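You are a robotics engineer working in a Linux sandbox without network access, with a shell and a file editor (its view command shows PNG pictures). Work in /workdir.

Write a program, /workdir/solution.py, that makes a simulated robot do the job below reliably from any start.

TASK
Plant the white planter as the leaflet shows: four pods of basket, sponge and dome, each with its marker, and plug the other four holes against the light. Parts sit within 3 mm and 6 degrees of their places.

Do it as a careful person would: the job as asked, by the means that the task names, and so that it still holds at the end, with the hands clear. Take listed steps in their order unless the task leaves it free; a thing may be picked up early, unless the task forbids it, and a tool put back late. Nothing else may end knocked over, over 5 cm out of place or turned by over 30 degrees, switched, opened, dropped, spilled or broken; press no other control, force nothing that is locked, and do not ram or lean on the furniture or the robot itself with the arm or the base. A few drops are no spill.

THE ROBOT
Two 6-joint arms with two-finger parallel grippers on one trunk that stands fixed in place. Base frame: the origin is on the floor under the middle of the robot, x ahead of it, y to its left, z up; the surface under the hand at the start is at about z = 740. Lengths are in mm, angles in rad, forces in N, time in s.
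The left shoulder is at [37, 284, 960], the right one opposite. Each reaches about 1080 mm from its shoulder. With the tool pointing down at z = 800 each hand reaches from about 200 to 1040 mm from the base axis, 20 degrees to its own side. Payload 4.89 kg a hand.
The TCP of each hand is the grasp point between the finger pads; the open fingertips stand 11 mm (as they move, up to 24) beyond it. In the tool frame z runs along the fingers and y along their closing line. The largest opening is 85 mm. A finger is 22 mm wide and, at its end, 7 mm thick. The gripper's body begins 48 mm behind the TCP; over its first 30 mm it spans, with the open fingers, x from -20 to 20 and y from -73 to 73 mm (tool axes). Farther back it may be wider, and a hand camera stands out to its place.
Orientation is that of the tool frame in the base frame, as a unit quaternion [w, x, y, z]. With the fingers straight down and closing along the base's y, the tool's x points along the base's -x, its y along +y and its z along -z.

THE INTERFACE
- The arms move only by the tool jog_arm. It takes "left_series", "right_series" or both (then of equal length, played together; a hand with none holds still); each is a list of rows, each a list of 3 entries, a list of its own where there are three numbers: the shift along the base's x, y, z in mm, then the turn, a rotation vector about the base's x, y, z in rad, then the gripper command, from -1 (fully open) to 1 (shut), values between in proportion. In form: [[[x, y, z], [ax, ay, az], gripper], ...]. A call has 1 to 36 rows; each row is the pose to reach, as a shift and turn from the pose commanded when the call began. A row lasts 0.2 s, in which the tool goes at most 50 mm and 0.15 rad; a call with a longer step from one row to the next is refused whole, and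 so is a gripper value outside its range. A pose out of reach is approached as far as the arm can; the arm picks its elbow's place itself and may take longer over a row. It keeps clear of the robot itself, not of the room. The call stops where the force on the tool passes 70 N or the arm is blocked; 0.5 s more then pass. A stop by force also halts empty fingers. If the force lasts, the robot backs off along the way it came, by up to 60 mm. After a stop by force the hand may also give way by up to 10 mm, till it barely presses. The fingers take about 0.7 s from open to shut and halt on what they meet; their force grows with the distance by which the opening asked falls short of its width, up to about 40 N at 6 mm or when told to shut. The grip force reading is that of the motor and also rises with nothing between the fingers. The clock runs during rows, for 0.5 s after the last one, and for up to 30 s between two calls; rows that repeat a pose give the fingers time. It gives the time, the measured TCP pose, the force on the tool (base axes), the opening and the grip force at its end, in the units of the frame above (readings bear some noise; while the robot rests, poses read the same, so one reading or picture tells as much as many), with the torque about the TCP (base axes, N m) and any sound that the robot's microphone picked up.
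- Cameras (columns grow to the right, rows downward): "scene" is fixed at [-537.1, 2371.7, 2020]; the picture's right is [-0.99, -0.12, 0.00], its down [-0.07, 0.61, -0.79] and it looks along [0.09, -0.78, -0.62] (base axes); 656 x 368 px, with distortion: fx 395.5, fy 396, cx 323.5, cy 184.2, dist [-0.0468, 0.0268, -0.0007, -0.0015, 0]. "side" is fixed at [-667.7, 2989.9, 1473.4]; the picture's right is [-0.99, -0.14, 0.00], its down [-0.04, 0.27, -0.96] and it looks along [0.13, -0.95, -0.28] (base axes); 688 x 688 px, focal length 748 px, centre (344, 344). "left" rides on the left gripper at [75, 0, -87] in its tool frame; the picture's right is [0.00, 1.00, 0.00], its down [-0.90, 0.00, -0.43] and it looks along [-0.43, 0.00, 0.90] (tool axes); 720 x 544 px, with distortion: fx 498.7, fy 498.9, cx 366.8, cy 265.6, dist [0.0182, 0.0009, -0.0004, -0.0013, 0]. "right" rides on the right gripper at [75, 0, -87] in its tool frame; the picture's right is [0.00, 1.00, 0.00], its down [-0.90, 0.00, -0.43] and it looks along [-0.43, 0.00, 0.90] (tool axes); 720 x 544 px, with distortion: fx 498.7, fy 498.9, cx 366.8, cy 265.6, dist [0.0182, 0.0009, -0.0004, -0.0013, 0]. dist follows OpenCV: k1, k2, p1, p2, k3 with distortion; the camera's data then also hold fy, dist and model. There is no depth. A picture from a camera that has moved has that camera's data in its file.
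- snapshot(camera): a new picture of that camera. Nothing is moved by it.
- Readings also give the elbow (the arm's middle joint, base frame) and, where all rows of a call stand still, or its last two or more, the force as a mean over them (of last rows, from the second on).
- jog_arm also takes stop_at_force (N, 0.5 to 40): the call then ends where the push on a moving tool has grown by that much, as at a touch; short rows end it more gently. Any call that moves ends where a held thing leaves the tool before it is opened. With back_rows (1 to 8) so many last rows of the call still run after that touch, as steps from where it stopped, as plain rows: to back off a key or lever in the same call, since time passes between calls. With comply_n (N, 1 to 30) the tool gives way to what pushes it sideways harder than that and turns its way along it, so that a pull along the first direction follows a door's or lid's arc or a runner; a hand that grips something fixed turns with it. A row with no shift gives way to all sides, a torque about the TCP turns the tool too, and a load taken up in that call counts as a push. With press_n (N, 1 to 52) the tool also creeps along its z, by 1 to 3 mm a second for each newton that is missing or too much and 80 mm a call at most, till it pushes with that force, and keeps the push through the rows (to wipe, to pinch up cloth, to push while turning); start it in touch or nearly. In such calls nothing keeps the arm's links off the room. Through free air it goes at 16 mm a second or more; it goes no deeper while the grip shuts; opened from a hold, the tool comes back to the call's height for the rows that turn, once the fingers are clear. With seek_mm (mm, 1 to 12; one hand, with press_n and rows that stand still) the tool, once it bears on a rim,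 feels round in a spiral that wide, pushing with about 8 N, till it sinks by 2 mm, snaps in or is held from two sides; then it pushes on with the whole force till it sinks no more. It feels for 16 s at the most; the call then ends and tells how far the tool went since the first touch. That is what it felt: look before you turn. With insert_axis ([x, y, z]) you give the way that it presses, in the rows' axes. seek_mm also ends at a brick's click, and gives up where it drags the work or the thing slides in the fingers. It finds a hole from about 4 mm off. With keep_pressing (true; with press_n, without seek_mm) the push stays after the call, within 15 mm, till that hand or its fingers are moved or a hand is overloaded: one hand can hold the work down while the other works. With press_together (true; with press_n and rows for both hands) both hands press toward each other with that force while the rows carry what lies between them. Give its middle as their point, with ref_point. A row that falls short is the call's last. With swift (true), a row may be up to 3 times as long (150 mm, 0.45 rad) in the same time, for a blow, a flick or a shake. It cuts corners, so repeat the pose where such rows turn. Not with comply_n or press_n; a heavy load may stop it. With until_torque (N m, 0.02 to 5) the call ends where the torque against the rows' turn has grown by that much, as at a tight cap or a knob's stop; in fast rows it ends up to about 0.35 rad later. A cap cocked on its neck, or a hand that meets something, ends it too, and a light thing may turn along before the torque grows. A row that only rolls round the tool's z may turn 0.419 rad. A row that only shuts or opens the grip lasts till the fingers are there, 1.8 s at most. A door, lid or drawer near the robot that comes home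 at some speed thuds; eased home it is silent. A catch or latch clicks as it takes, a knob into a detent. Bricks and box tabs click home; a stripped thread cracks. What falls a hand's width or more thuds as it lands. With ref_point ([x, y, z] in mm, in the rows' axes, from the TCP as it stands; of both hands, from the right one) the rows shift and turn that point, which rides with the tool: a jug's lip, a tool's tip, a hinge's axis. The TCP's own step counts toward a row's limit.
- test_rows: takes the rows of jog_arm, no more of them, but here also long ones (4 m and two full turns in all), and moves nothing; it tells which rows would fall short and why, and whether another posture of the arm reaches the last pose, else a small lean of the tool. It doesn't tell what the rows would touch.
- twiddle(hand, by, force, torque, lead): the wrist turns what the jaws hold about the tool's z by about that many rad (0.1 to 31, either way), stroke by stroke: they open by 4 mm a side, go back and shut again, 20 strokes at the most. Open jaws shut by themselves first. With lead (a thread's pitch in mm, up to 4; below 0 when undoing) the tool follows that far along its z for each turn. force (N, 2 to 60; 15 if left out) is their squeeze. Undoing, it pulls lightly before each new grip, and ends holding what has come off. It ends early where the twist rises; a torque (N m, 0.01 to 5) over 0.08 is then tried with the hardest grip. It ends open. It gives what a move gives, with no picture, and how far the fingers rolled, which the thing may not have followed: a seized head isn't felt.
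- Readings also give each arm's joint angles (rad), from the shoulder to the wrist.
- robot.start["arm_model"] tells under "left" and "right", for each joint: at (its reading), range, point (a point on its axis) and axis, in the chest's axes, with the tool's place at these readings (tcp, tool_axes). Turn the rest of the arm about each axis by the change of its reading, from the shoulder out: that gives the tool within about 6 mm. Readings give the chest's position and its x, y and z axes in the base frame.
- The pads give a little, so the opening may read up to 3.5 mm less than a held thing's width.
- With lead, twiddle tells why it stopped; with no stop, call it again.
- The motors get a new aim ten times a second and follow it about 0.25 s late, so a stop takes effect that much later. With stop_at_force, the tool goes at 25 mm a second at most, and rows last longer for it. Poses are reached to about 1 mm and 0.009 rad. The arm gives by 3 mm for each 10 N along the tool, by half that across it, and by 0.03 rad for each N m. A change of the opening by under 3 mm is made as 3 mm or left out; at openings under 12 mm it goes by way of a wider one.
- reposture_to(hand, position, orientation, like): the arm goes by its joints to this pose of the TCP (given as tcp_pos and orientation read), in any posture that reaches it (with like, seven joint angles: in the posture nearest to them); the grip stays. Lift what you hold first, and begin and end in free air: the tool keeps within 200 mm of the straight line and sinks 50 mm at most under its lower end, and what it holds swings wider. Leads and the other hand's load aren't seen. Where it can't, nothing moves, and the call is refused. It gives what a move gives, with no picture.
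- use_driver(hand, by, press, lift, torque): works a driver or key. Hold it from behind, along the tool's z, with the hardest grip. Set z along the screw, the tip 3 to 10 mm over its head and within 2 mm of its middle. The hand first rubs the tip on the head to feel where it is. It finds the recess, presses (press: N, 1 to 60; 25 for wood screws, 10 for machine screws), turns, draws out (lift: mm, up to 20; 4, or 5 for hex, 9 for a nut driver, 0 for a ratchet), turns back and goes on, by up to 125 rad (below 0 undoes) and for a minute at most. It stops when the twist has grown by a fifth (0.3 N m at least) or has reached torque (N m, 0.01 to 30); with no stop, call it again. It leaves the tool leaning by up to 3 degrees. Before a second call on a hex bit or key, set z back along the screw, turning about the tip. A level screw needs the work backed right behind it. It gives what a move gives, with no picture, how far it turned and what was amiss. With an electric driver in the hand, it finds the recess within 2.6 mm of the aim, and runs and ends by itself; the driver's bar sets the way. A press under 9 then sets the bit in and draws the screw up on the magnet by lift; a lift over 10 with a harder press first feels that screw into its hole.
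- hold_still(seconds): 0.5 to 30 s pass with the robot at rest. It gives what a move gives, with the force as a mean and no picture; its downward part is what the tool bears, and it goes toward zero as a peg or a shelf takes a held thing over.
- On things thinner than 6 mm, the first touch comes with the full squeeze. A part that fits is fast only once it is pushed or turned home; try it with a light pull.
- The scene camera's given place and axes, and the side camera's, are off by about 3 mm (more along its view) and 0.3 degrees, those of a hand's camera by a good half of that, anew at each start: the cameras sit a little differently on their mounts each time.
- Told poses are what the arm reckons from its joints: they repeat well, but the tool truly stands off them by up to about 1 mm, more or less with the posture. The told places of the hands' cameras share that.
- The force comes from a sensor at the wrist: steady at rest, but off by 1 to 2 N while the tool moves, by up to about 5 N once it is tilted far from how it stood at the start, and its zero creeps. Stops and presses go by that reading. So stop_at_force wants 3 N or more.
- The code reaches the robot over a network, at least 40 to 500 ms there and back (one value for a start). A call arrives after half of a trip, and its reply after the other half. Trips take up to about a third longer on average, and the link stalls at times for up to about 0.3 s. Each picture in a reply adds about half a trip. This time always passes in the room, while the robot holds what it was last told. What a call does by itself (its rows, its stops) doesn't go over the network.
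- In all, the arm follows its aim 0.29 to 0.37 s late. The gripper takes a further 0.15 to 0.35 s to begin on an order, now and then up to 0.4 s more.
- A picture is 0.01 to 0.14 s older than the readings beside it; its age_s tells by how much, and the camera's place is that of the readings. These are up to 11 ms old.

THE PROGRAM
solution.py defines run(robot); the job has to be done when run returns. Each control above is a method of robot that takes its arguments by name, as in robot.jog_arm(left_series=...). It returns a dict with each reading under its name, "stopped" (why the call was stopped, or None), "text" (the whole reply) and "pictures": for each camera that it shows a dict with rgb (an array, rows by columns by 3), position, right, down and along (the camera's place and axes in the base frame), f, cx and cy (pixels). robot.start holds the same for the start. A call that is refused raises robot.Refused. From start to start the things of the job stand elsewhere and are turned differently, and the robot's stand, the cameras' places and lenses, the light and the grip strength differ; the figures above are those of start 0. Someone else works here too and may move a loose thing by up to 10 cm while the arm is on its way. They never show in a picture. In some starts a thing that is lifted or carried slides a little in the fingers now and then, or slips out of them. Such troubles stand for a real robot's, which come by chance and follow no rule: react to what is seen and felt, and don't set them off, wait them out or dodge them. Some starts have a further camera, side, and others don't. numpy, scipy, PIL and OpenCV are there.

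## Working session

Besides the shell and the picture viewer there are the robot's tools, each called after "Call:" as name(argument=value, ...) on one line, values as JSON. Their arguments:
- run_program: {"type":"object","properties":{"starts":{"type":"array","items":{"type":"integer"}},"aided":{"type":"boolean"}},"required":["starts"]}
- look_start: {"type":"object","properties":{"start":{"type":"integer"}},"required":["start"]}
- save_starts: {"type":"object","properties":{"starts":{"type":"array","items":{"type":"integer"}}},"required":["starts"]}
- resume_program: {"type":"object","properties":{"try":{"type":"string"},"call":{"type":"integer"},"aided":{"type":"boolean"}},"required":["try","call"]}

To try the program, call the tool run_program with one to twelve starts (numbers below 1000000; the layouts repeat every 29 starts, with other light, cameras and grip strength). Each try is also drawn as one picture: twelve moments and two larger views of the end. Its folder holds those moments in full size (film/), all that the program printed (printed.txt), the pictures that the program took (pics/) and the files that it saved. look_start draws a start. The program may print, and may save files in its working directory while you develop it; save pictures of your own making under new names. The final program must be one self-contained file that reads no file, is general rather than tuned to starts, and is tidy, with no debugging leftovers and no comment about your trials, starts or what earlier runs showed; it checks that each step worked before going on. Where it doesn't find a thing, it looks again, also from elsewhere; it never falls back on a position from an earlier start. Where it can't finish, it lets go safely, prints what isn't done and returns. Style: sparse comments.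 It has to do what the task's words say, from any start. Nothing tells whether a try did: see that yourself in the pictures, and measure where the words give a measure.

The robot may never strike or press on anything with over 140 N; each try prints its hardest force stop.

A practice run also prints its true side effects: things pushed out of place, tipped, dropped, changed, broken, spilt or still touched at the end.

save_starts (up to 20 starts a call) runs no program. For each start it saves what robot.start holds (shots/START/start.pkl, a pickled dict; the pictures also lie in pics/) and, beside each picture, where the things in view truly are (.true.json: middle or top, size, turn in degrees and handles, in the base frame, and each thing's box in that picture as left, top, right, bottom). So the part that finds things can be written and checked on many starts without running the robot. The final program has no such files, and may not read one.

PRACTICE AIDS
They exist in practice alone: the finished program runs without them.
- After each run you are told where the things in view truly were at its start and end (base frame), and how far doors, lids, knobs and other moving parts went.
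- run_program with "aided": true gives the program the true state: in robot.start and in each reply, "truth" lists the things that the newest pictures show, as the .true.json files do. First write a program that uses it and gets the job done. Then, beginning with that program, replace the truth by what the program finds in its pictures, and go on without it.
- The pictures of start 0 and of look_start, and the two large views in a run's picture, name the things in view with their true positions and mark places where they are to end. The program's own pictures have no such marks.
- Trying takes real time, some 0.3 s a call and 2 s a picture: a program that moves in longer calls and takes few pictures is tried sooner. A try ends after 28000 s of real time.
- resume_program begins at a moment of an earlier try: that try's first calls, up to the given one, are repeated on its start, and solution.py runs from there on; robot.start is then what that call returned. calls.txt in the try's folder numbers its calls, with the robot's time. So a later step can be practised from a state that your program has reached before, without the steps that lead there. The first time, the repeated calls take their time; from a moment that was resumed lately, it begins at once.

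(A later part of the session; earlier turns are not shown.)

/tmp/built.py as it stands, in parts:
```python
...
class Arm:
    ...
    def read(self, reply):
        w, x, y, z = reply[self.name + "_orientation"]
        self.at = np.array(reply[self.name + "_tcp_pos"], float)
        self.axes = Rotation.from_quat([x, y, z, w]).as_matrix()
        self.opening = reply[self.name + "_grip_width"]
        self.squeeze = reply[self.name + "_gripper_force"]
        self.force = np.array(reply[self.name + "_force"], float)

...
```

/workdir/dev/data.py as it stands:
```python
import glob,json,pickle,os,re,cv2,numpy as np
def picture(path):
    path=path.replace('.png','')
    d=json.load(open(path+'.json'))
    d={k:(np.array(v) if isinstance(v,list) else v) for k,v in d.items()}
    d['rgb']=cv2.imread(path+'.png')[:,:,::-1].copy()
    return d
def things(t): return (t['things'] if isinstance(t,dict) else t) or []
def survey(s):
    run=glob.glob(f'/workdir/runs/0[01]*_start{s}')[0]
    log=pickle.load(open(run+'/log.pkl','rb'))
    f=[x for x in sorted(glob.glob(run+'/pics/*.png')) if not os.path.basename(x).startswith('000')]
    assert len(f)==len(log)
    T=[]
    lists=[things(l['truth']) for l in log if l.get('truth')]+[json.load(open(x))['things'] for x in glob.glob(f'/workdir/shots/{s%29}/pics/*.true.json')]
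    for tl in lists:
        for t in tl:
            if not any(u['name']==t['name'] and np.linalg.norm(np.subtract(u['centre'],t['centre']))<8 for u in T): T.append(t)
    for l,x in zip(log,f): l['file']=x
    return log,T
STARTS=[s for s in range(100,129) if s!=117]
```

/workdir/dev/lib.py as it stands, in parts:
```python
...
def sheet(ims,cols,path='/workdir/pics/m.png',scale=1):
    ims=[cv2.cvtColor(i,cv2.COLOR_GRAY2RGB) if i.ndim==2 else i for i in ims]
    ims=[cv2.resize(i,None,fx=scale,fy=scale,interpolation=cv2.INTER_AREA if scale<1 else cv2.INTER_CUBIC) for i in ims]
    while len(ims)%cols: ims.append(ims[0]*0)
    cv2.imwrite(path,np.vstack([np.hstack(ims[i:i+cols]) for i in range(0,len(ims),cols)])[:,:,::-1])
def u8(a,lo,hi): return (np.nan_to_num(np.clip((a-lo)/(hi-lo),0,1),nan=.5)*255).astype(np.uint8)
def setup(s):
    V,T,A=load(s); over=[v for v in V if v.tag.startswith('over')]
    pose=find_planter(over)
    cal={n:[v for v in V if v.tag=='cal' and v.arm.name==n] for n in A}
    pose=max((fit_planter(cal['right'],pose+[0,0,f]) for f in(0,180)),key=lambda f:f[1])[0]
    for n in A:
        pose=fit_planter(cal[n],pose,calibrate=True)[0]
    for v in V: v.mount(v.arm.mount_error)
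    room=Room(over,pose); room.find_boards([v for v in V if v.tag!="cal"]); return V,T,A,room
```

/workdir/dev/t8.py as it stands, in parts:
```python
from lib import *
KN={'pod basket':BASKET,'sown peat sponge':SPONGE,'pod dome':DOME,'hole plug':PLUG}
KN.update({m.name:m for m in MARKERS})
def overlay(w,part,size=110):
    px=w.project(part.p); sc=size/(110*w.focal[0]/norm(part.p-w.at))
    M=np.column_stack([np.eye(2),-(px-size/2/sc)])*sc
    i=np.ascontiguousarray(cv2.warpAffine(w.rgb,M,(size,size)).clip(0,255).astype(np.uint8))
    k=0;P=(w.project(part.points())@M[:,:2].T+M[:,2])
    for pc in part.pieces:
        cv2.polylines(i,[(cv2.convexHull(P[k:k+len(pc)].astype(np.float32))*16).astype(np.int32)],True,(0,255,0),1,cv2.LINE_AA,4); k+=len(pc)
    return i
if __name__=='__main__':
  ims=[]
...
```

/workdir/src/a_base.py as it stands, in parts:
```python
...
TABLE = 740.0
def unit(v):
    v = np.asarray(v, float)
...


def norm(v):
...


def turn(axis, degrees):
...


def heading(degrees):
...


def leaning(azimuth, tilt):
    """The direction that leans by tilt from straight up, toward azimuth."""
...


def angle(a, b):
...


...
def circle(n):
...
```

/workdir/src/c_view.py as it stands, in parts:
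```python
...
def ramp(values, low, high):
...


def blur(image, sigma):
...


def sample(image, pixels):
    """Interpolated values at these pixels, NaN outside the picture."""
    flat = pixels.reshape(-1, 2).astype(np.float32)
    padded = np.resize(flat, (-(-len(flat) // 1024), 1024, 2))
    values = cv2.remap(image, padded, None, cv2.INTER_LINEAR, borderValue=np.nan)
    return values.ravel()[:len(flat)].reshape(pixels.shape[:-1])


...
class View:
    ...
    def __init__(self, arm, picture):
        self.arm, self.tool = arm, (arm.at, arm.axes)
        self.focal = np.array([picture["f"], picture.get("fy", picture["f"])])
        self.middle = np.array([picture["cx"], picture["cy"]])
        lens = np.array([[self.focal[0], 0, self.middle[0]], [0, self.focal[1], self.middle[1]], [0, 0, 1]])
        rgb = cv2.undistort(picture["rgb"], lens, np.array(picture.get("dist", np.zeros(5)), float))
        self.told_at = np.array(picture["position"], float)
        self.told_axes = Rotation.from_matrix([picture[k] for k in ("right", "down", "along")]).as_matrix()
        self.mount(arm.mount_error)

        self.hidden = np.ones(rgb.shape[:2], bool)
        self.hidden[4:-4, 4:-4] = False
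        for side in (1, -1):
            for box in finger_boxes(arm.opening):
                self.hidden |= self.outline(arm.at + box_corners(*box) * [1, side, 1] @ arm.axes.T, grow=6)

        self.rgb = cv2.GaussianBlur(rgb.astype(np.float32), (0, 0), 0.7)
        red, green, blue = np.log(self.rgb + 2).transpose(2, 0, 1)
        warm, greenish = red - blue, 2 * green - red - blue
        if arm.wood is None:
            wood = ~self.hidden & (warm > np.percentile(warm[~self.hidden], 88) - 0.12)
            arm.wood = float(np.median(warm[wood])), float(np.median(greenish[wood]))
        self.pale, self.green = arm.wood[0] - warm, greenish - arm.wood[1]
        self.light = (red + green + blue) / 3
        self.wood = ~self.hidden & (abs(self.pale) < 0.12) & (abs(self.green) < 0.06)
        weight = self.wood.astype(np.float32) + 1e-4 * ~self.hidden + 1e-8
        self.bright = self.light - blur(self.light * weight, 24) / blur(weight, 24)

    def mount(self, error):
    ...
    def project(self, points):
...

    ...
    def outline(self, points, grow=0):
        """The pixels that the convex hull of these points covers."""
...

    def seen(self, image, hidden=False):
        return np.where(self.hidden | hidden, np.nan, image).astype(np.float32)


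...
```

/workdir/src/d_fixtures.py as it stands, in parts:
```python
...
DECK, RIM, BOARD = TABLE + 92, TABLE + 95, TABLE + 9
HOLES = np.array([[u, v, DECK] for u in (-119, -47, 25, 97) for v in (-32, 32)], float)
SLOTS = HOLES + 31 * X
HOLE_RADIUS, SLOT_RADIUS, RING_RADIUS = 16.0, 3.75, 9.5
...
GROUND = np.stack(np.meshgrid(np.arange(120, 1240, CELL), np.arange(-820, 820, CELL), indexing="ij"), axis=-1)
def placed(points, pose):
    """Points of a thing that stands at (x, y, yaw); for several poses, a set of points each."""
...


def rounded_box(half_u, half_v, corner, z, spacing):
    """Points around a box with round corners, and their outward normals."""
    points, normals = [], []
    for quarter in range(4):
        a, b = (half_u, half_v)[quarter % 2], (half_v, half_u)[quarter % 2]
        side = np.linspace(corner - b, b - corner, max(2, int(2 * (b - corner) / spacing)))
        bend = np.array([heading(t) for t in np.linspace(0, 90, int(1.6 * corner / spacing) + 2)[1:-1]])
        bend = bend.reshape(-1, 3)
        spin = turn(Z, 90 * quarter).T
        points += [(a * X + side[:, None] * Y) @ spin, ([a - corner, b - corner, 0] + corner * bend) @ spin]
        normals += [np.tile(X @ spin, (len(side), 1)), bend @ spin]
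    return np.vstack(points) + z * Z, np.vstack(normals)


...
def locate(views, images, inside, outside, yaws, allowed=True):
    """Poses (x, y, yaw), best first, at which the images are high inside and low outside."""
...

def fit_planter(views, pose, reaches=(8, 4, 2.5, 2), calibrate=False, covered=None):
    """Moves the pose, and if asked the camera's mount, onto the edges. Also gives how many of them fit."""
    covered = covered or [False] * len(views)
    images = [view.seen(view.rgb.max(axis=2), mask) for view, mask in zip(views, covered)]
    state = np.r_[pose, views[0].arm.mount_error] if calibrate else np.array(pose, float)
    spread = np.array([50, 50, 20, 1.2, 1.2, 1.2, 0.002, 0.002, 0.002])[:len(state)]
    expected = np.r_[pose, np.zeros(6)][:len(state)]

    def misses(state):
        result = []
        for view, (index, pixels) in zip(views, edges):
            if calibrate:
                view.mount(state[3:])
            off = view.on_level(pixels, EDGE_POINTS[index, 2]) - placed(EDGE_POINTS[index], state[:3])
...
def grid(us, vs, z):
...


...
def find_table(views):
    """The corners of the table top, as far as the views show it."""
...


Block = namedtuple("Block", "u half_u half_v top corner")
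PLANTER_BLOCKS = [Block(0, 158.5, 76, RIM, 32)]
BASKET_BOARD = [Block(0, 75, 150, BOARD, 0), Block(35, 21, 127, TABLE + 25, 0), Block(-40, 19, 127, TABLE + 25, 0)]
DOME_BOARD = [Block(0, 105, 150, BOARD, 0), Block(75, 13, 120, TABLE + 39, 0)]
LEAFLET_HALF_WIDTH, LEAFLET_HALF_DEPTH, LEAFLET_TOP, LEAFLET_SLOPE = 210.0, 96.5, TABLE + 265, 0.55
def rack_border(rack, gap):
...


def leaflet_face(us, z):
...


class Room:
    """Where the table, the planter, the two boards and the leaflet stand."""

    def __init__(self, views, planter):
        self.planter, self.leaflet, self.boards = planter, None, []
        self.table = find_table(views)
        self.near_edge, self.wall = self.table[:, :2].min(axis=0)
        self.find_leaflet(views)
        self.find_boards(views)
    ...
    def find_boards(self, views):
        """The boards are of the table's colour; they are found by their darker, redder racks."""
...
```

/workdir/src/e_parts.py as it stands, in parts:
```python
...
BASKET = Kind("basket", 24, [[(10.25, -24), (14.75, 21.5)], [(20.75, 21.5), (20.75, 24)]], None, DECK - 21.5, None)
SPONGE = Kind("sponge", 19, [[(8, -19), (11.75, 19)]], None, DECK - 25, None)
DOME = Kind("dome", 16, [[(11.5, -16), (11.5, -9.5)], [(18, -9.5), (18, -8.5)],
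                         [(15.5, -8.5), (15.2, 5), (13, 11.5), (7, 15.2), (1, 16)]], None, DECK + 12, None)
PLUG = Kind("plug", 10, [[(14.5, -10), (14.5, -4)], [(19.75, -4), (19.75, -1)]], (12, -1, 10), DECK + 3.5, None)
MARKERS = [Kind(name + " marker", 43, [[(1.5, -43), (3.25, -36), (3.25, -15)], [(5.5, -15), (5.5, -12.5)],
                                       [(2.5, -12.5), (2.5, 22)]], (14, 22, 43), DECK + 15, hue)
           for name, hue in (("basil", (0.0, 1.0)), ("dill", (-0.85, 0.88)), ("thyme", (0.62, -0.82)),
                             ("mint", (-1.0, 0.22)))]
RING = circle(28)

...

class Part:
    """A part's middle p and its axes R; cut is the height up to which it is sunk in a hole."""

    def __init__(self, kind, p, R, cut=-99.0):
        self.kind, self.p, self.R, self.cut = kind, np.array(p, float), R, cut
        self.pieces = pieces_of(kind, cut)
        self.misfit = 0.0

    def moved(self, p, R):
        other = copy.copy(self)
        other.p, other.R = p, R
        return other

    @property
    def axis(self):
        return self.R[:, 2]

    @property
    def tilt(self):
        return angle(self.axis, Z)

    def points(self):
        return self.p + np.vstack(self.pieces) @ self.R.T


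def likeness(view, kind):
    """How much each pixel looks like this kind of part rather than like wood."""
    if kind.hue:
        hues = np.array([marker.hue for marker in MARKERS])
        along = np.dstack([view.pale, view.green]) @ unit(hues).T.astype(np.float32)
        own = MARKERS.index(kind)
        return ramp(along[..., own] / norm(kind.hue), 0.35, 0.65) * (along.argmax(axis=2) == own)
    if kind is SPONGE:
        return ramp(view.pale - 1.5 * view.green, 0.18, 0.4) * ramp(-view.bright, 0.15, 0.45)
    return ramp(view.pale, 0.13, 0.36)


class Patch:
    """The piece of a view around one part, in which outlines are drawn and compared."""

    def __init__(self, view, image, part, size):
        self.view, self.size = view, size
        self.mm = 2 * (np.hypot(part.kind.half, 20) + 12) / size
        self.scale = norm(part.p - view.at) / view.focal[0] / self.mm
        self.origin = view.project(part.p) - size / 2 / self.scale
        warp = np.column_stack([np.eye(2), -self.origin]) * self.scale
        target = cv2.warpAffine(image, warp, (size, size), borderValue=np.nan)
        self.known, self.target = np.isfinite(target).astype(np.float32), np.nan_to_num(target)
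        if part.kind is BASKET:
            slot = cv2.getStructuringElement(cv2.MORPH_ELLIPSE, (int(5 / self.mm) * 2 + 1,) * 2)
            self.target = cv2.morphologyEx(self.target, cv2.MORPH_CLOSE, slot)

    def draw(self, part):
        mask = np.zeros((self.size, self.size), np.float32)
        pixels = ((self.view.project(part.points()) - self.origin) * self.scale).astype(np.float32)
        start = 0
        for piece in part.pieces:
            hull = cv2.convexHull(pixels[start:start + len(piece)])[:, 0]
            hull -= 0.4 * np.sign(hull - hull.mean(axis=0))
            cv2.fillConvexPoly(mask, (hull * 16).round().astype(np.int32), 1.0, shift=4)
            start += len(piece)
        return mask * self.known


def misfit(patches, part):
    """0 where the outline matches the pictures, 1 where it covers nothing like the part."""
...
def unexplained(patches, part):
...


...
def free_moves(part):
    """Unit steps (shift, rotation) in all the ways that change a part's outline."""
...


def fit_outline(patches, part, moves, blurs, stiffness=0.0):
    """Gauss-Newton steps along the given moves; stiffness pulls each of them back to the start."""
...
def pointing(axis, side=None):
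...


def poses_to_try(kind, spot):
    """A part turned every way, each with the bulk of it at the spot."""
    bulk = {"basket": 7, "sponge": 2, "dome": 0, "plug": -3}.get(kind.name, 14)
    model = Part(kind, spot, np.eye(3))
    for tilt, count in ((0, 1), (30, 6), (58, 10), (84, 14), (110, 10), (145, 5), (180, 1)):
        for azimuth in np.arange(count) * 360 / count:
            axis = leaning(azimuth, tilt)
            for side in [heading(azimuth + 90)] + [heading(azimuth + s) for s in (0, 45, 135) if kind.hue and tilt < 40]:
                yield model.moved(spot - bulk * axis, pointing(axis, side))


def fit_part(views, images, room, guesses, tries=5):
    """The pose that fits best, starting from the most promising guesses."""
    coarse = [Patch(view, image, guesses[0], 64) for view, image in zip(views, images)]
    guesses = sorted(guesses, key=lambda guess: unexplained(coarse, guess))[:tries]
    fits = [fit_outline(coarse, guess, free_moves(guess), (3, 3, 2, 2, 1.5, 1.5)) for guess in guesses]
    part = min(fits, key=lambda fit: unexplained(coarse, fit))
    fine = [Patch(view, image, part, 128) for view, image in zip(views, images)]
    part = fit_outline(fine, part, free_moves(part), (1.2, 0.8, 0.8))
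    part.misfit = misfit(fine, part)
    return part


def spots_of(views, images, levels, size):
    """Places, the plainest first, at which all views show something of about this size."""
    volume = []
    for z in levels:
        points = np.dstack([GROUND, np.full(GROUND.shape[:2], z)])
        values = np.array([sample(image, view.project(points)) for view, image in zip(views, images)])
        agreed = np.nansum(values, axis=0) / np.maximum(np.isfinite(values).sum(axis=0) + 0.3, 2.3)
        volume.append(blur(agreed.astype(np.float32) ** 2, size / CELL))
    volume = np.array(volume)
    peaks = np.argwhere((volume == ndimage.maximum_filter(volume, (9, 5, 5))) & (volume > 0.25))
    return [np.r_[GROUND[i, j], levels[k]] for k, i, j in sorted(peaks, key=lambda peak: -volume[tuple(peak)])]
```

View /workdir/pics/m.png

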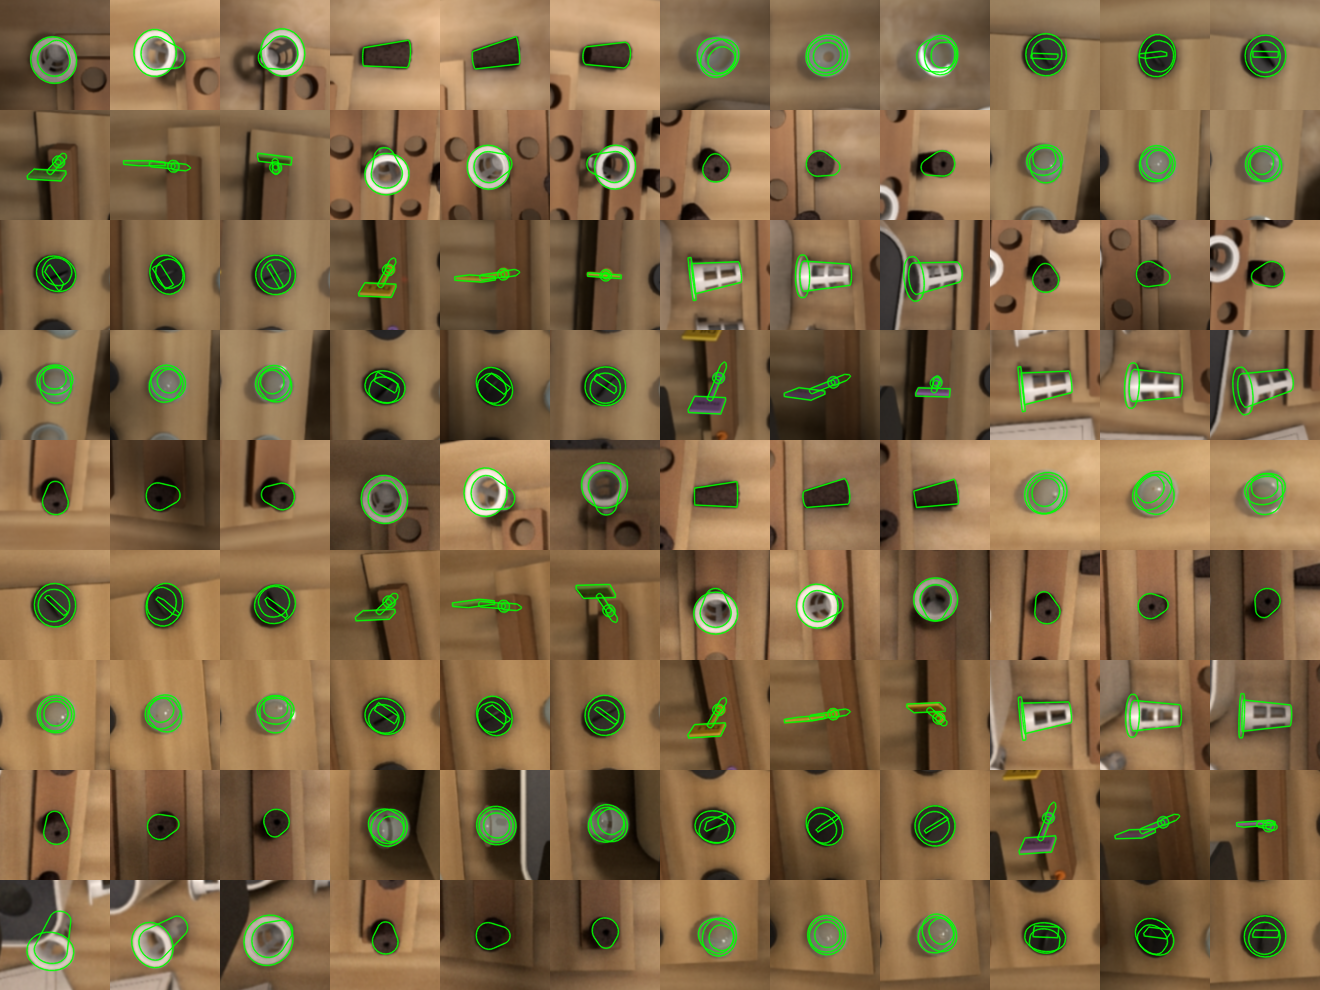

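```bash
cd /workdir
python - <<'EOF'
p='src/d_fixtures.py'; s=open(p).read()
s=s[:s.index('class Room')].rstrip()+'\n'
s+='''

def find_board(views, hidden, blocks, allowed):
    """The boards are of the table's colour; they are found by their darker, redder racks."""
    images = [view.seen(ramp(-view.green - 0.25 * view.pale, 0.02, 0.09) * (view.pale < 0.1), mask | (view.pale > 0.2))
              for view, mask in zip(views, hidden)]
    inside, outside = (np.vstack([rack_border(rack, gap) for rack in blocks[1:] for gap in gaps])
                       for gaps in ((-2, -6), (3, 8)))
    return locate(views, images, inside, outside, range(-120, -57, 3), allowed)


def find_leaflet(views, hidden, allowed):
    images = [view.seen(ramp(view.pale, 0.16, 0.28), mask) for view, mask in zip(views, hidden)]
    levels = TABLE + np.array([10, 60, 120])
    inside = np.vstack([leaflet_face(np.linspace(-200, 200, 21), z) for z in levels])
    outside = np.vstack([leaflet_face([-240, -230, -220, 220, 230, 240], z) for z in levels[:2]]
                        + [grid(np.linspace(-200, 200, 21), [-104], TABLE)])
    return locate(views, images, inside, outside, range(-126, -50, 4), allowed)[0]
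'''
s=s.replace("PLANTER_BLOCKS = [Block(0, 158.5, 76, RIM, 32)]","PLANTER = Block(0, 158.5, 76, DECK, 32)")
s=s.replace("Block(75, 13, 120, TABLE + 39, 0)","Block(74, 13, 120, TABLE + 39, 0)")
s=s.replace('''def rounded_box(''','''def within(points, pose):
    """The points in the frame of a thing that stands at (x, y, yaw)."""
    return (points - [pose[0], pose[1], 0]) @ turn(Z, pose[2])


def rounded_box(''')
s=s.replace('''def fit_planter(views, pose, reaches=(8, 4, 2.5, 2), calibrate=False, covered=None):''','''def fit_planter(views, pose, reaches=(8, 4, 2.5, 2), calibrate=False, covered=None, doubt=50.0):''')
s=s.replace("np.array([50, 50, 20, 1.2, 1.2, 1.2, 0.002, 0.002, 0.002])","np.array([doubt, doubt, doubt / 3, 1.2, 1.2, 2.2, 0.002, 0.002, 0.002])")
open(p,'w').write(s)

p='src/c_view.py'; s=open(p).read()
s=s.replace('''        self.wood = ~self.hidden & (abs(self.pale) < 0.12) & (abs(self.green) < 0.06)
        weight = self.wood.astype(np.float32) + 1e-4 * ~self.hidden + 1e-8
        self.bright = self.light - blur(self.light * weight, 24) / blur(weight, 24)
''','''        wood = ~self.hidden & (abs(self.pale) < 0.19) & (abs(self.green) < 0.06)
        self.bright = self.light - surrounding(self.light, wood)
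        self.paler = self.pale - surrounding(self.pale, wood)
''')
s=s.replace('''def sample(''','''def surrounding(image, where):
    """The local mean of the image over these pixels."""
    weight = where.astype(np.float32)
    overall = (image * weight).sum() / (weight.sum() + 1)
    return (blur(image * weight, 24) + 1e-3 * overall) / (blur(weight, 24) + 1e-3)


def sample(''')
open(p,'w').write(s)

p='src/e_parts.py'; s=open(p).read()
a=s.index('def likeness'); b=s.index('class Patch')
s=s[:a]+'''def nearest_hue(pale, green):
    """The number of the marker colour that is closest, and how much of it there is."""
    hues = np.array([marker.hue for marker in MARKERS], np.float32)
    along = np.stack([pale, green], axis=-1) @ unit(hues).T.astype(np.float32)
    nearest = along.argmax(axis=-1)
    return nearest, along.max(axis=-1) / np.linalg.norm(hues, axis=1)[nearest]


def against_wood(view, kind):
    """How much each pixel looks like this kind of part rather than like wood."""
    if kind.hue:
        nearest, strength = nearest_hue(view.pale, view.green)
        return ramp(strength, 0.32, 0.62) * (nearest == MARKERS.index(kind))
    if kind is SPONGE:
        return ramp(view.paler - 1.5 * view.green, 0.08, 0.26) * ramp(-view.bright, 0.15, 0.5)
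    return ramp(view.paler, 0.12, 0.36) if kind is BASKET else ramp(view.paler, 0.08, 0.28)


def against_deck(view, kind, bare):
    """The same against the grey deck, of which the bare pixels are given."""
    pale, green, light = (image - surrounding(image, bare) for image in (view.pale, view.green, view.light))
    if kind.hue:
        return against_wood(view, kind) * ramp(np.hypot(pale, green), 0.25, 0.45)
    if kind is SPONGE:
        return ramp(-pale, 0.1, 0.24) * (green < 0.05)
    if kind is DOME:
        return ramp(pale + green, 0.04, 0.12) * (abs(green) < 0.3)
    return ramp(light, 0.2, 0.55) if kind is BASKET else ramp(-light, 0.08, 0.25)


'''+s[b:]
s=s.replace("self.misfit = 0.0","self.misfit, self.failures = 0.0, 0")
s=s.replace('''    def points(self):
        return self.p + np.vstack(self.pieces) @ self.R.T
''','''    def points(self):
        return self.p + np.vstack(self.pieces) @ self.R.T

    def distance(self, points):
        height = (points - self.p) @ self.axis
        radius = np.sqrt(np.maximum(((points - self.p) ** 2).sum(axis=-1) - height ** 2, 0))
        plate = [[(self.kind.plate[0], h) for h in self.kind.plate[1:]]] if self.kind.plate else []
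        result = np.inf
        for piece in self.kind.profile + plate:
            radii, heights = np.transpose(piece)
            beyond = np.maximum(heights[0] - height, height - heights[-1])
            result = np.minimum(result, corner_distance(radius - np.interp(height, heights, radii), beyond))
        return result
''')
s=s.replace('''class Part:''','''def corner_distance(a, b):
    """The signed distance from a square corner, given those from its two faces."""
    return np.hypot(np.maximum(a, 0), np.maximum(b, 0)) + np.minimum(np.maximum(a, b), 0)


class Part:''')
a=s.index('def poses_to_try'); b=s.index('def spots_of')
s=s[:a]+'''def poses_to_try(kind, spot):
    """A part turned every way, each with the bulk of it at the spot."""
    bulk = {"basket": 7, "sponge": 2, "dome": 0, "plug": -3}.get(kind.name, 14)
    model = Part(kind, spot, np.eye(3))
    for tilt, count in ((0, 1), (30, 6), (58, 10), (86, 24 if kind.hue else 14), (110, 10), (145, 5), (180, 1)):
        for azimuth in np.arange(count) * 360 / count:
            axis = leaning(azimuth, tilt)
            yield model.moved(spot - bulk * axis, pointing(axis, heading(azimuth + 90)))


def fin_direction(views, plug):
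    """The plug turned so that its x runs along the edges that show on its disc."""
    u, v = np.meshgrid(*[np.arange(-17, 17.1, 0.5)] * 2)
    points = plug.p + np.dstack([u, v, np.ones_like(u)]) @ plug.R.T
    doubled = 0
    for view in views:
        down, right = np.gradient(blur(sample(view.seen(view.light), view.project(points)), 1.5))
        doubled += np.nansum((right + 1j * down) ** 2 * (np.hypot(u, v) < 12.5))
    return plug.moved(plug.p, plug.R @ turn(Z, np.degrees(np.angle(doubled)) / 2 + 90))


'''+s[b:]
open(p,'w').write(s)
EOF
cat > src/f_room.py <<'EOF'
# ---------------------------------------------------------------- the room as the robot knows it

def block_distance(local, block):
    """The signed distance from a block's sides, for points in the frame of its fixture."""
    return corner_distance(abs(local[..., 0] - block.u) - block.half_u + block.corner,
                           abs(local[..., 1]) - block.half_v + block.corner) - block.corner


class Room:
    """Where the table, the planter, the boards, the leaflet and the parts are."""

    def __init__(self, views, planter):
        self.planter, self.table = planter, find_table(views)
        self.loose, self.set, self.boards = [], set(), {}
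        behind = (GROUND[..., 0] > planter[0] + 120) & (GROUND[..., 0] < self.table[:, 0].max())
        self.leaflet = find_leaflet(views, [view.outline(self.planter_corners()) for view in views],
                                    behind & (abs(GROUND[..., 1] - planter[1]) < 250))
        for side in (1, -1):
            self.find_board(views, side)

    def find_board(self, views, side):
        blocks = BASKET_BOARD if side > 0 else DOME_BOARD
        pose, contrast = find_board(views, [self.cover(view) for view in views], blocks,
                                    (GROUND[..., 1] - self.planter[1]) * side > 120)
        if contrast > 0.35 or side not in self.boards:
            self.boards[side] = blocks, pose

    def align_marker_rack(self):
        """The markers that stand in the rack show its place better than its own ends do."""
        blocks, pose = self.boards[-1]
        slots = placed(grid([75], [-108, -36, 36, 108], 0), pose)[:, :2]
        offsets = [min(part.p[:2] - slots, key=norm) for part in self.loose if part.kind.hue and part.tilt < 5]
        offsets = [offset for offset in offsets if norm(offset) < 30]
        if len(offsets) > 1:
            self.boards[-1] = blocks, pose + np.r_[np.median(offsets, axis=0), 0]

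    def seated(self, kind, site, sunk=True):
        """The part as it stands when it is in its place."""
        p = placed((SLOTS if kind.hue else HOLES)[[site]], self.planter)[0]
        floor = DECK + 2.5 * (kind in (SPONGE, DOME))
        return Part(kind, [p[0], p[1], kind.seat], turn(Z, self.planter[2]), floor - kind.seat if sunk else -99)

    def parts(self, but=None):
        in_place = [self.seated(KINDS[name], site) for name, site in sorted(self.set) if name != SPONGE.name]
        return [part for part in self.loose if part is not but] + in_place

    def planter_corners(self):
        return placed(np.vstack([rounded_box(158.5, 76, 32, z, 12)[0] for z in (TABLE, RIM)]), self.planter)

    def leaflet_corners(self):
        ends = [-LEAFLET_HALF_WIDTH, LEAFLET_HALF_WIDTH]
        return placed(np.vstack([leaflet_face(ends, TABLE), leaflet_face(ends, LEAFLET_TOP),
                                 grid(ends, [LEAFLET_HALF_DEPTH], TABLE)]), self.leaflet)

    def cover(self, view):
        """The pixels that show the planter, the leaflet or what lies beyond the table."""
        return (view.outline(self.planter_corners(), grow=3) | view.outline(self.leaflet_corners(), grow=6)
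                | ~view.outline(self.table))

    def evidence(self, view, kind, others=(), high=False):
        """How much each pixel speaks for such a part, NaN where that can't be told; high: above the deck."""
        image, hidden, taken = against_wood(view, kind), self.cover(view), view.outlines(others, grow=2)
        if high:
            bare = view.outline(placed(rounded_box(152, 69.5, 28, DECK, 12)[0], self.planter)) & ~taken
            for centres, radius in ((HOLES, HOLE_RADIUS + 1), (SLOTS, RING_RADIUS + 1.5)):
                for centre in centres:
                    bare &= ~view.outline(placed(centre + radius * RING, self.planter))
            image, hidden = np.where(bare, against_deck(view, kind, bare & ~view.hidden), image), hidden & ~bare
        return view.seen(image, hidden | taken)

    def blocks(self):
        return [([PLANTER], self.planter)] + list(self.boards.values())

    def level(self, points, margin=0.0):
        """The height of what lies under these points, the fixtures grown by the margin."""
        level = np.full(np.shape(points)[:-1], TABLE)
        for blocks, pose in self.blocks():
            local = within(points, pose)
            for block in blocks:
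                level = np.where(block_distance(local, block) < margin, np.maximum(level, block.top), level)
        return level

    def unsupported(self, part):
        """By how much the part would hover over, or be sunk into, what it stands on."""
        points = part.points()
        return max(-(points[:, 2] - self.level(points, -4)).min(), (points[:, 2] - self.level(points, 4)).min(), 0)

    def leaflet_distance(self, points):
        u, v, z = np.moveaxis(within(points, self.leaflet), -1, 0)
        face = ((z - TABLE) * LEAFLET_SLOPE - LEAFLET_HALF_DEPTH - v) / np.hypot(1, LEAFLET_SLOPE)
        return corner_distance(abs(u) - LEAFLET_HALF_WIDTH, np.maximum(face, z - LEAFLET_TOP)) - 8

    def planter_distance(self, points):
        side, z = block_distance(within(points, self.planter), PLANTER), points[..., 2]
        return np.minimum(corner_distance(side, z - DECK), corner_distance(abs(side + 2) - 2, z - RIM))

    def distance(self, points, parts):
        """How far the points are from everything that the arm must not touch."""
        x, y, z = np.moveaxis(points, -1, 0)
        gaps = [z - TABLE, y - self.table[:, 1].min() - 10, np.hypot(x, y) - 170,
                self.leaflet_distance(points), self.planter_distance(points)]
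        for blocks, pose in self.boards.values():
            local = within(points, pose)
            gaps += [corner_distance(block_distance(local, block) - 1.5, z - block.top) for block in blocks]
        return np.minimum(np.min(gaps, axis=0), parts_distance(points, parts, 110))

    def standing(self, kind, spot):
        """The ways in which a part could stand upright at the spot: on a surface or sunk in a rack."""
        for level in {float(self.level(spot, margin)) for margin in (-6, 6)}:
            in_rack = BOARD < level < DECK
            if kind.hue and in_rack:
                yield from (Part(kind, [*spot[:2], level + 15], turn(Z, yaw), -15) for yaw in (-90, -45, 0, 45))
            elif not kind.hue:
                yield Part(kind, [*spot[:2], level + kind.half], np.eye(3))
                if in_rack and kind in (BASKET, SPONGE):
                    yield Part(kind, [*spot[:2], BOARD + kind.half], np.eye(3), level - BOARD - kind.half)

    def fit_part(self, views, images, kind, spot, tries=6):
        """The resting pose near the spot that fits the pictures best; upright unless they speak against it."""
        guesses = list(poses_to_try(kind, spot))
        coarse = [Patch(view, image, guesses[0], 64) for view, image in zip(views, images)]
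        guesses.sort(key=lambda guess: unexplained(coarse, guess))
        distinct = []
        for guess in guesses:
            if len(distinct) < tries and all(angle(guess.axis, other.axis) > 40 for other in distinct):
                distinct.append(guess)

        def cost(part, patches):
            area = sum(patch.draw(part).sum() * patch.mm ** 2 for patch in patches)
            doubt = 0.025 + 0.015 * max(self.unsupported(part) - 2, 0) if part.tilt > 0.01 else 0
            return unexplained(patches, part) + doubt * area

        def improved(part, patches, blurs, upright):
            slides = np.eye(6)[[0, 1, 5] if kind.hue else [0, 1]] * [1, 1, 1, 1, 1, 0.15]
            return fit_outline(patches, part, slides if upright else free_moves(part), blurs)

        fits = []
        for upright, group in ((True, list(self.standing(kind, spot))), (False, distinct)):
            group = [improved(guess, coarse, (3, 3, 2, 2, 1.5, 1.5), upright) for guess in group]
            fits += [(fit, upright) for fit in sorted(group, key=lambda fit: cost(fit, coarse))[:2]]
        centre = min((fit for fit, _ in fits), key=lambda fit: cost(fit, coarse))
        fine = [Patch(view, image, centre, 128) for view, image in zip(views, images)]
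        part = min((improved(fit, fine, (1.2, 0.8, 0.8), upright) for fit, upright in fits),
                   key=lambda fit: cost(fit, fine))
        part.misfit = misfit(fine, part)
        return fin_direction(views, part) if kind is PLUG else part

    def find_parts(self, views, kinds, high=False):
        """Adds the loose parts of these kinds that the views show on the table or, if high, on the deck."""
        floor = DECK if high else TABLE
        for look in (*MARKERS, *((BASKET, DOME, PLUG) if high else (DOME,)), SPONGE):
            family = [look] if high or look is not DOME else [BASKET, DOME, PLUG]
            if not any(kind in kinds for kind in family):
                continue
            images = [self.evidence(view, look, self.parts(), high) for view in views]
            if look.hue:
                spots = spots_of(views, [thickened(image, 9) for image in images], floor + np.r_[3, 20:90:15], 5)
            else:
                spots = spots_of(views, images, floor + np.r_[6:60:10], 7)
            for spot in spots[:6 * len(family)]:
                if parts_distance(spot, self.parts(), 60) < 6:
                    continue
                kind = family[0] if len(family) == 1 else kind_by_brightness(views, images, spot)
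                part = self.fit_part(views, images, kind, spot, tries=4)
                if (kind in kinds and part.misfit < 0.6 and parts_distance(part.p, self.parts(), 60) > 4
                        and (part.cut > -99 or self.unsupported(part) < 9)):
                    self.loose.append(part)
EOF
cat >> src/e_parts.py <<'EOF'


def thickened(image, size):
    return cv2.dilate(np.nan_to_num(image), np.ones((size, size))) + 0 * image


def kind_by_brightness(views, images, spot):
    """Baskets are lighter than the wood, plugs darker, domes about as light."""
    shown = np.concatenate([view.bright[view.outline(spot + 19 * RING) & (np.nan_to_num(image) > 0.8)]
                            for view, image in zip(views, images)] + [[0]])
    return PLUG if np.median(shown) < -0.45 else BASKET if np.percentile(shown, 80) > 0.38 else DOME


def parts_distance(points, parts, reach):
    """The distance to the nearest part, as far as that is under reach."""
    flat = np.reshape(points, (-1, 3))
    result = np.full(len(flat), float(reach))
    for part in parts:
        near = ((flat - part.p) ** 2).sum(axis=1) < (reach + part.kind.half + 10) ** 2
        if near.any():
            result[near] = np.minimum(result[near], part.distance(flat[near]))
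    return result.reshape(np.shape(points)[:-1])
EOF
python - <<'EOF'
p='src/e_parts.py'; s=open(p).read()
s=s.replace("RING = circle(28)","KINDS = {kind.name: kind for kind in (BASKET, SPONGE, DOME, PLUG, *MARKERS)}\nRING = circle(28)")
open(p,'w').write(s)
p='src/c_view.py'; s=open(p).read()
s=s.replace('''    def seen(''','''    def outlines(self, parts, grow=0):
        mask = np.zeros(self.hidden.shape, bool)
        for part in parts:
            if (part.p - self.at) @ self.axes[2] > 50:
                for piece in part.pieces:
                    mask |= self.outline(part.p + piece @ part.R.T, grow)
        return mask

    def seen(''')
open(p,'w').write(s)
p='dev/lib.py'; s=open(p).read()
s=s.replace('room.find_boards([v for v in V if v.tag!="cal"]);','[room.find_board([v for v in V if v.tag!="cal" and v.arm.sign==k],k) for k in(1,-1)];')
s+='''KN={'pod basket':BASKET,'sown peat sponge':SPONGE,'pod dome':DOME,'hole plug':PLUG}
KN.update({m.name:m for m in MARKERS})
def overlay(w,part,size=110,span=110,image=None):
    px=w.project(part.p); sc=size/(span*w.focal[0]/norm(part.p-w.at))
    M=np.column_stack([np.eye(2),-(px-size/2/sc)])*sc
    i=np.ascontiguousarray(cv2.warpAffine(w.rgb if image is None else cv2.cvtColor(u8(image,0,1),cv2.COLOR_GRAY2RGB),M,(size,size)).clip(0,255).astype(np.uint8))
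    k=0;P=(w.project(part.points())@M[:,:2].T+M[:,2])
    for pc in part.pieces:
        cv2.polylines(i,[(cv2.convexHull(P[k:k+len(pc)].astype(np.float32))*16).astype(np.int32)],True,(255,0,0),1,cv2.LINE_AA,4); k+=len(pc)
    return i
'''
open(p,'w').write(s)
EOF
cd dev && cat > t9.py <<'EOF'
from lib import *
for s in (map(int,sys.argv[1:]) if len(sys.argv)>1 else data.STARTS):
    V,T,A,room=setup(s); t0=time.time()
    for k in(1,-1):
        room.find_parts([v for v in V if v.arm.sign==k and v.tag in('side','over0')],list(KINDS.values()))
    n={}
    for p in room.loose: n[p.kind.name[:2]]=n.get(p.kind.name[:2],0)+1
    bad=[]
    for t in T:
        if t['name'] not in KN: continue
        c=[p for p in room.loose if p.kind is KN[t['name']]]
        p=min(c,key=lambda p:norm(p.p-t['centre'])) if c else None
        if p is None or norm(p.p-t['centre'])>5 or abs(p.tilt-t['tilt'])>12: bad.append('%s %s t%d->'%(t['name'][-6:],t['centre'],t['tilt'])+(p and '%s t%d m%.2f'%((p.p-t['centre']).round(),p.tilt,p.misfit) or '-'))
        elif p.kind is PLUG and p.tilt<1:
            e=(np.degrees(np.arctan2(p.R[1,0],p.R[0,0]))-t['yaw']+90)%180-90
            if abs(e)>12: bad.append('fin %d'%e)
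    print(s,len(room.loose),'' if len(room.loose)==20 else n,'mis %.2f'%max(p.misfit for p in room.loose),'%.0fs'%(time.time()-t0),*bad,sep=' ')
EOF
(python t9.py $(seq 100 113) > /tmp/a.txt 2>&1 &  python t9.py 114 115 116 $(seq 118 128) > /tmp/b.txt 2>&1; wait); cat /tmp/a.txt /tmp/b.txt
```

```text
100 20  mis 0.30 20s basket [305.0, 233.0, 752.0] t84->[ 1.  3. 15.] t48 m0.27
101 20  mis 0.28 22s
102 20  mis 0.30 20s e plug [695.0, -317.0, 759.0] t0->[ 0.  1. -1.] t13 m0.10
103 20  mis 0.29 18s
104 20  mis 0.27 16s d dome [614.0, -144.0, 756.0] t180->[-2. -3.  4.] t36 m0.23 sponge [648.0, 370.0, 759.0] t0->[2. 5. 3.] t18 m0.20 sponge [704.0, 358.0, 768.0] t0->[3. 4. 4.] t19 m0.21
105 22 {'ba': 5, 'do': 4, 'sp': 4, 'di': 1, 'th': 1, 'mi': 3, 'pl': 4} mis 0.47 23s sponge [460.0, 332.0, 768.0] t0->[-3.  3.  2.] t14 m0.24 d dome [467.0, -176.0, 756.0] t0->[-4.  5. -1.] t136 m0.10 e plug [448.0, -334.0, 755.0] t25->[ 2.  0. -6.] t144 m0.11 d dome [640.0, -189.0, 759.0] t27->[-2. -4.  3.] t50 m0.26
106 20  mis 0.30 24s d dome [410.0, -117.0, 757.0] t102->[-0.  1.  4.] t8 m0.15 sponge [566.0, 355.0, 768.0] t0->[2. 3. 1.] t15 m0.24
107 20  mis 0.32 22s
108 20  mis 0.24 20s sponge [692.0, 357.0, 768.0] t0->[2. 3. 1.] t15 m0.21 d dome [685.0, -188.0, 759.0] t25->[-2. -3. -1.] t157 m0.22
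109 20  mis 0.31 19s sponge [522.0, 335.0, 768.0] t0->[-2.  3.  3.] t13 m0.23
110 20  mis 0.30 18s e plug [497.0, -295.0, 755.0] t24->[ 2. -1. -6.] t147 m0.10 sponge [672.0, 356.0, 768.0] t0->[2. 2. 2.] t14 m0.24 sponge [766.0, 359.0, 768.0] t0->[5. 3. 2.] t26 m0.29
111 20  mis 0.28 20s d dome [668.0, -191.0, 759.0] t29->[-1. -1.  5.] t22 m0.26
112 20  mis 0.32 24s sponge [492.0, 355.0, 768.0] t0->[2. 1. 2.] t12 m0.23
113 20  mis 0.30 20s
114 20  mis 0.30 14s d dome [622.0, -290.0, 760.0] t37->[ 2. -7. -0.] t137 m0.19
115 20  mis 0.28 23s d dome [491.0, -183.0, 756.0] t0->[-4.  5. -1.] t136 m0.09
116 20  mis 0.59 19s d dome [495.0, -172.0, 756.0] t0->[-0.  5. -1.] t130 m0.10 sponge [695.0, 326.0, 768.0] t0->[ -6.  56. -17.] t75 m0.18
118 20  mis 0.32 22s
119 20  mis 0.27 20s d dome [568.0, -119.0, 757.0] t110->[4. 8. 4.] t43 m0.21
120 20  mis 0.27 27s d dome [604.0, -189.0, 759.0] t26->[-0.  5.  4.] t33 m0.10
121 20  mis 0.28 22s d dome [528.0, -192.0, 760.0] t37->[ 1. -4. -1.] t146 m0.18 sponge [729.0, 378.0, 750.0] t84->[-0. -2.  0.] t99 m0.23
122 20  mis 0.26 24s d dome [671.0, -210.0, 765.0] t0->[-2.  8.  0.] t73 m0.09
123 20  mis 0.32 23s
124 20  mis 0.34 22s d dome [372.0, -165.0, 756.0] t0->[3. 5. 1.] t139 m0.13 d dome [553.0, -181.0, 757.0] t110->[ 60. -74.   8.] t0 m0.24
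125 20  mis 0.28 23s basket [368.0, 167.0, 752.0] t84->[-1. -0.  4.] t71 m0.16 d dome [395.0, -257.0, 757.0] t7->[-2. -0.  0.] t19 m0.23 d dome [604.0, -241.0, 760.0] t38->[-5. -3. -1.] t163 m0.20
126 20  mis 0.30 24s e plug [602.0, -370.0, 759.0] t0->[ 0.  0. -0.] t12 m0.09
127 20  mis 0.31 22s sponge [594.0, 356.0, 768.0] t0->[2. 2. 2.] t13 m0.23 sponge [653.0, 372.0, 759.0] t0->[4. 2. 2.] t21 m0.23
128 20  mis 0.29 18s sponge [610.0, 359.0, 768.0] t0->[4. 2. 2.] t18 m0.23
```

```bash
cd /workdir/dev && cat > t10.py <<'EOF'
from lib import *
ims=[]
for s,name,xy in [(105,'pod dome',(467,-176)),(115,'pod dome',(491,-183)),(122,'pod dome',(671,-210)),(110,'pod dome',None),(104,'sown peat sponge',(648,370)),(110,'sown peat sponge',(766,359)),(102,'hole plug',(695,-317)),(105,'basil marker',None)]:
    V,T,A,room=setup(s); kind=KN[name]
    t=[t for t in T if t['name']==name and (t['tilt']==0 if xy is None else abs(t['centre'][0]-xy[0])<2)][0]
    part=Part(kind,np.array(t['centre'])+.5*Z,turn(Z,t['yaw']))
    W=([v for v in V if v.tag=='side' and v.arm.sign*part.p[1]>0]*2)[:4]
    for w in W: ims+=[overlay(w,part,170,80),overlay(w,part,170,80,room.evidence(w,kind))]
sheet(ims,8)
EOF
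python t10.py
```

```text
(no output)
```

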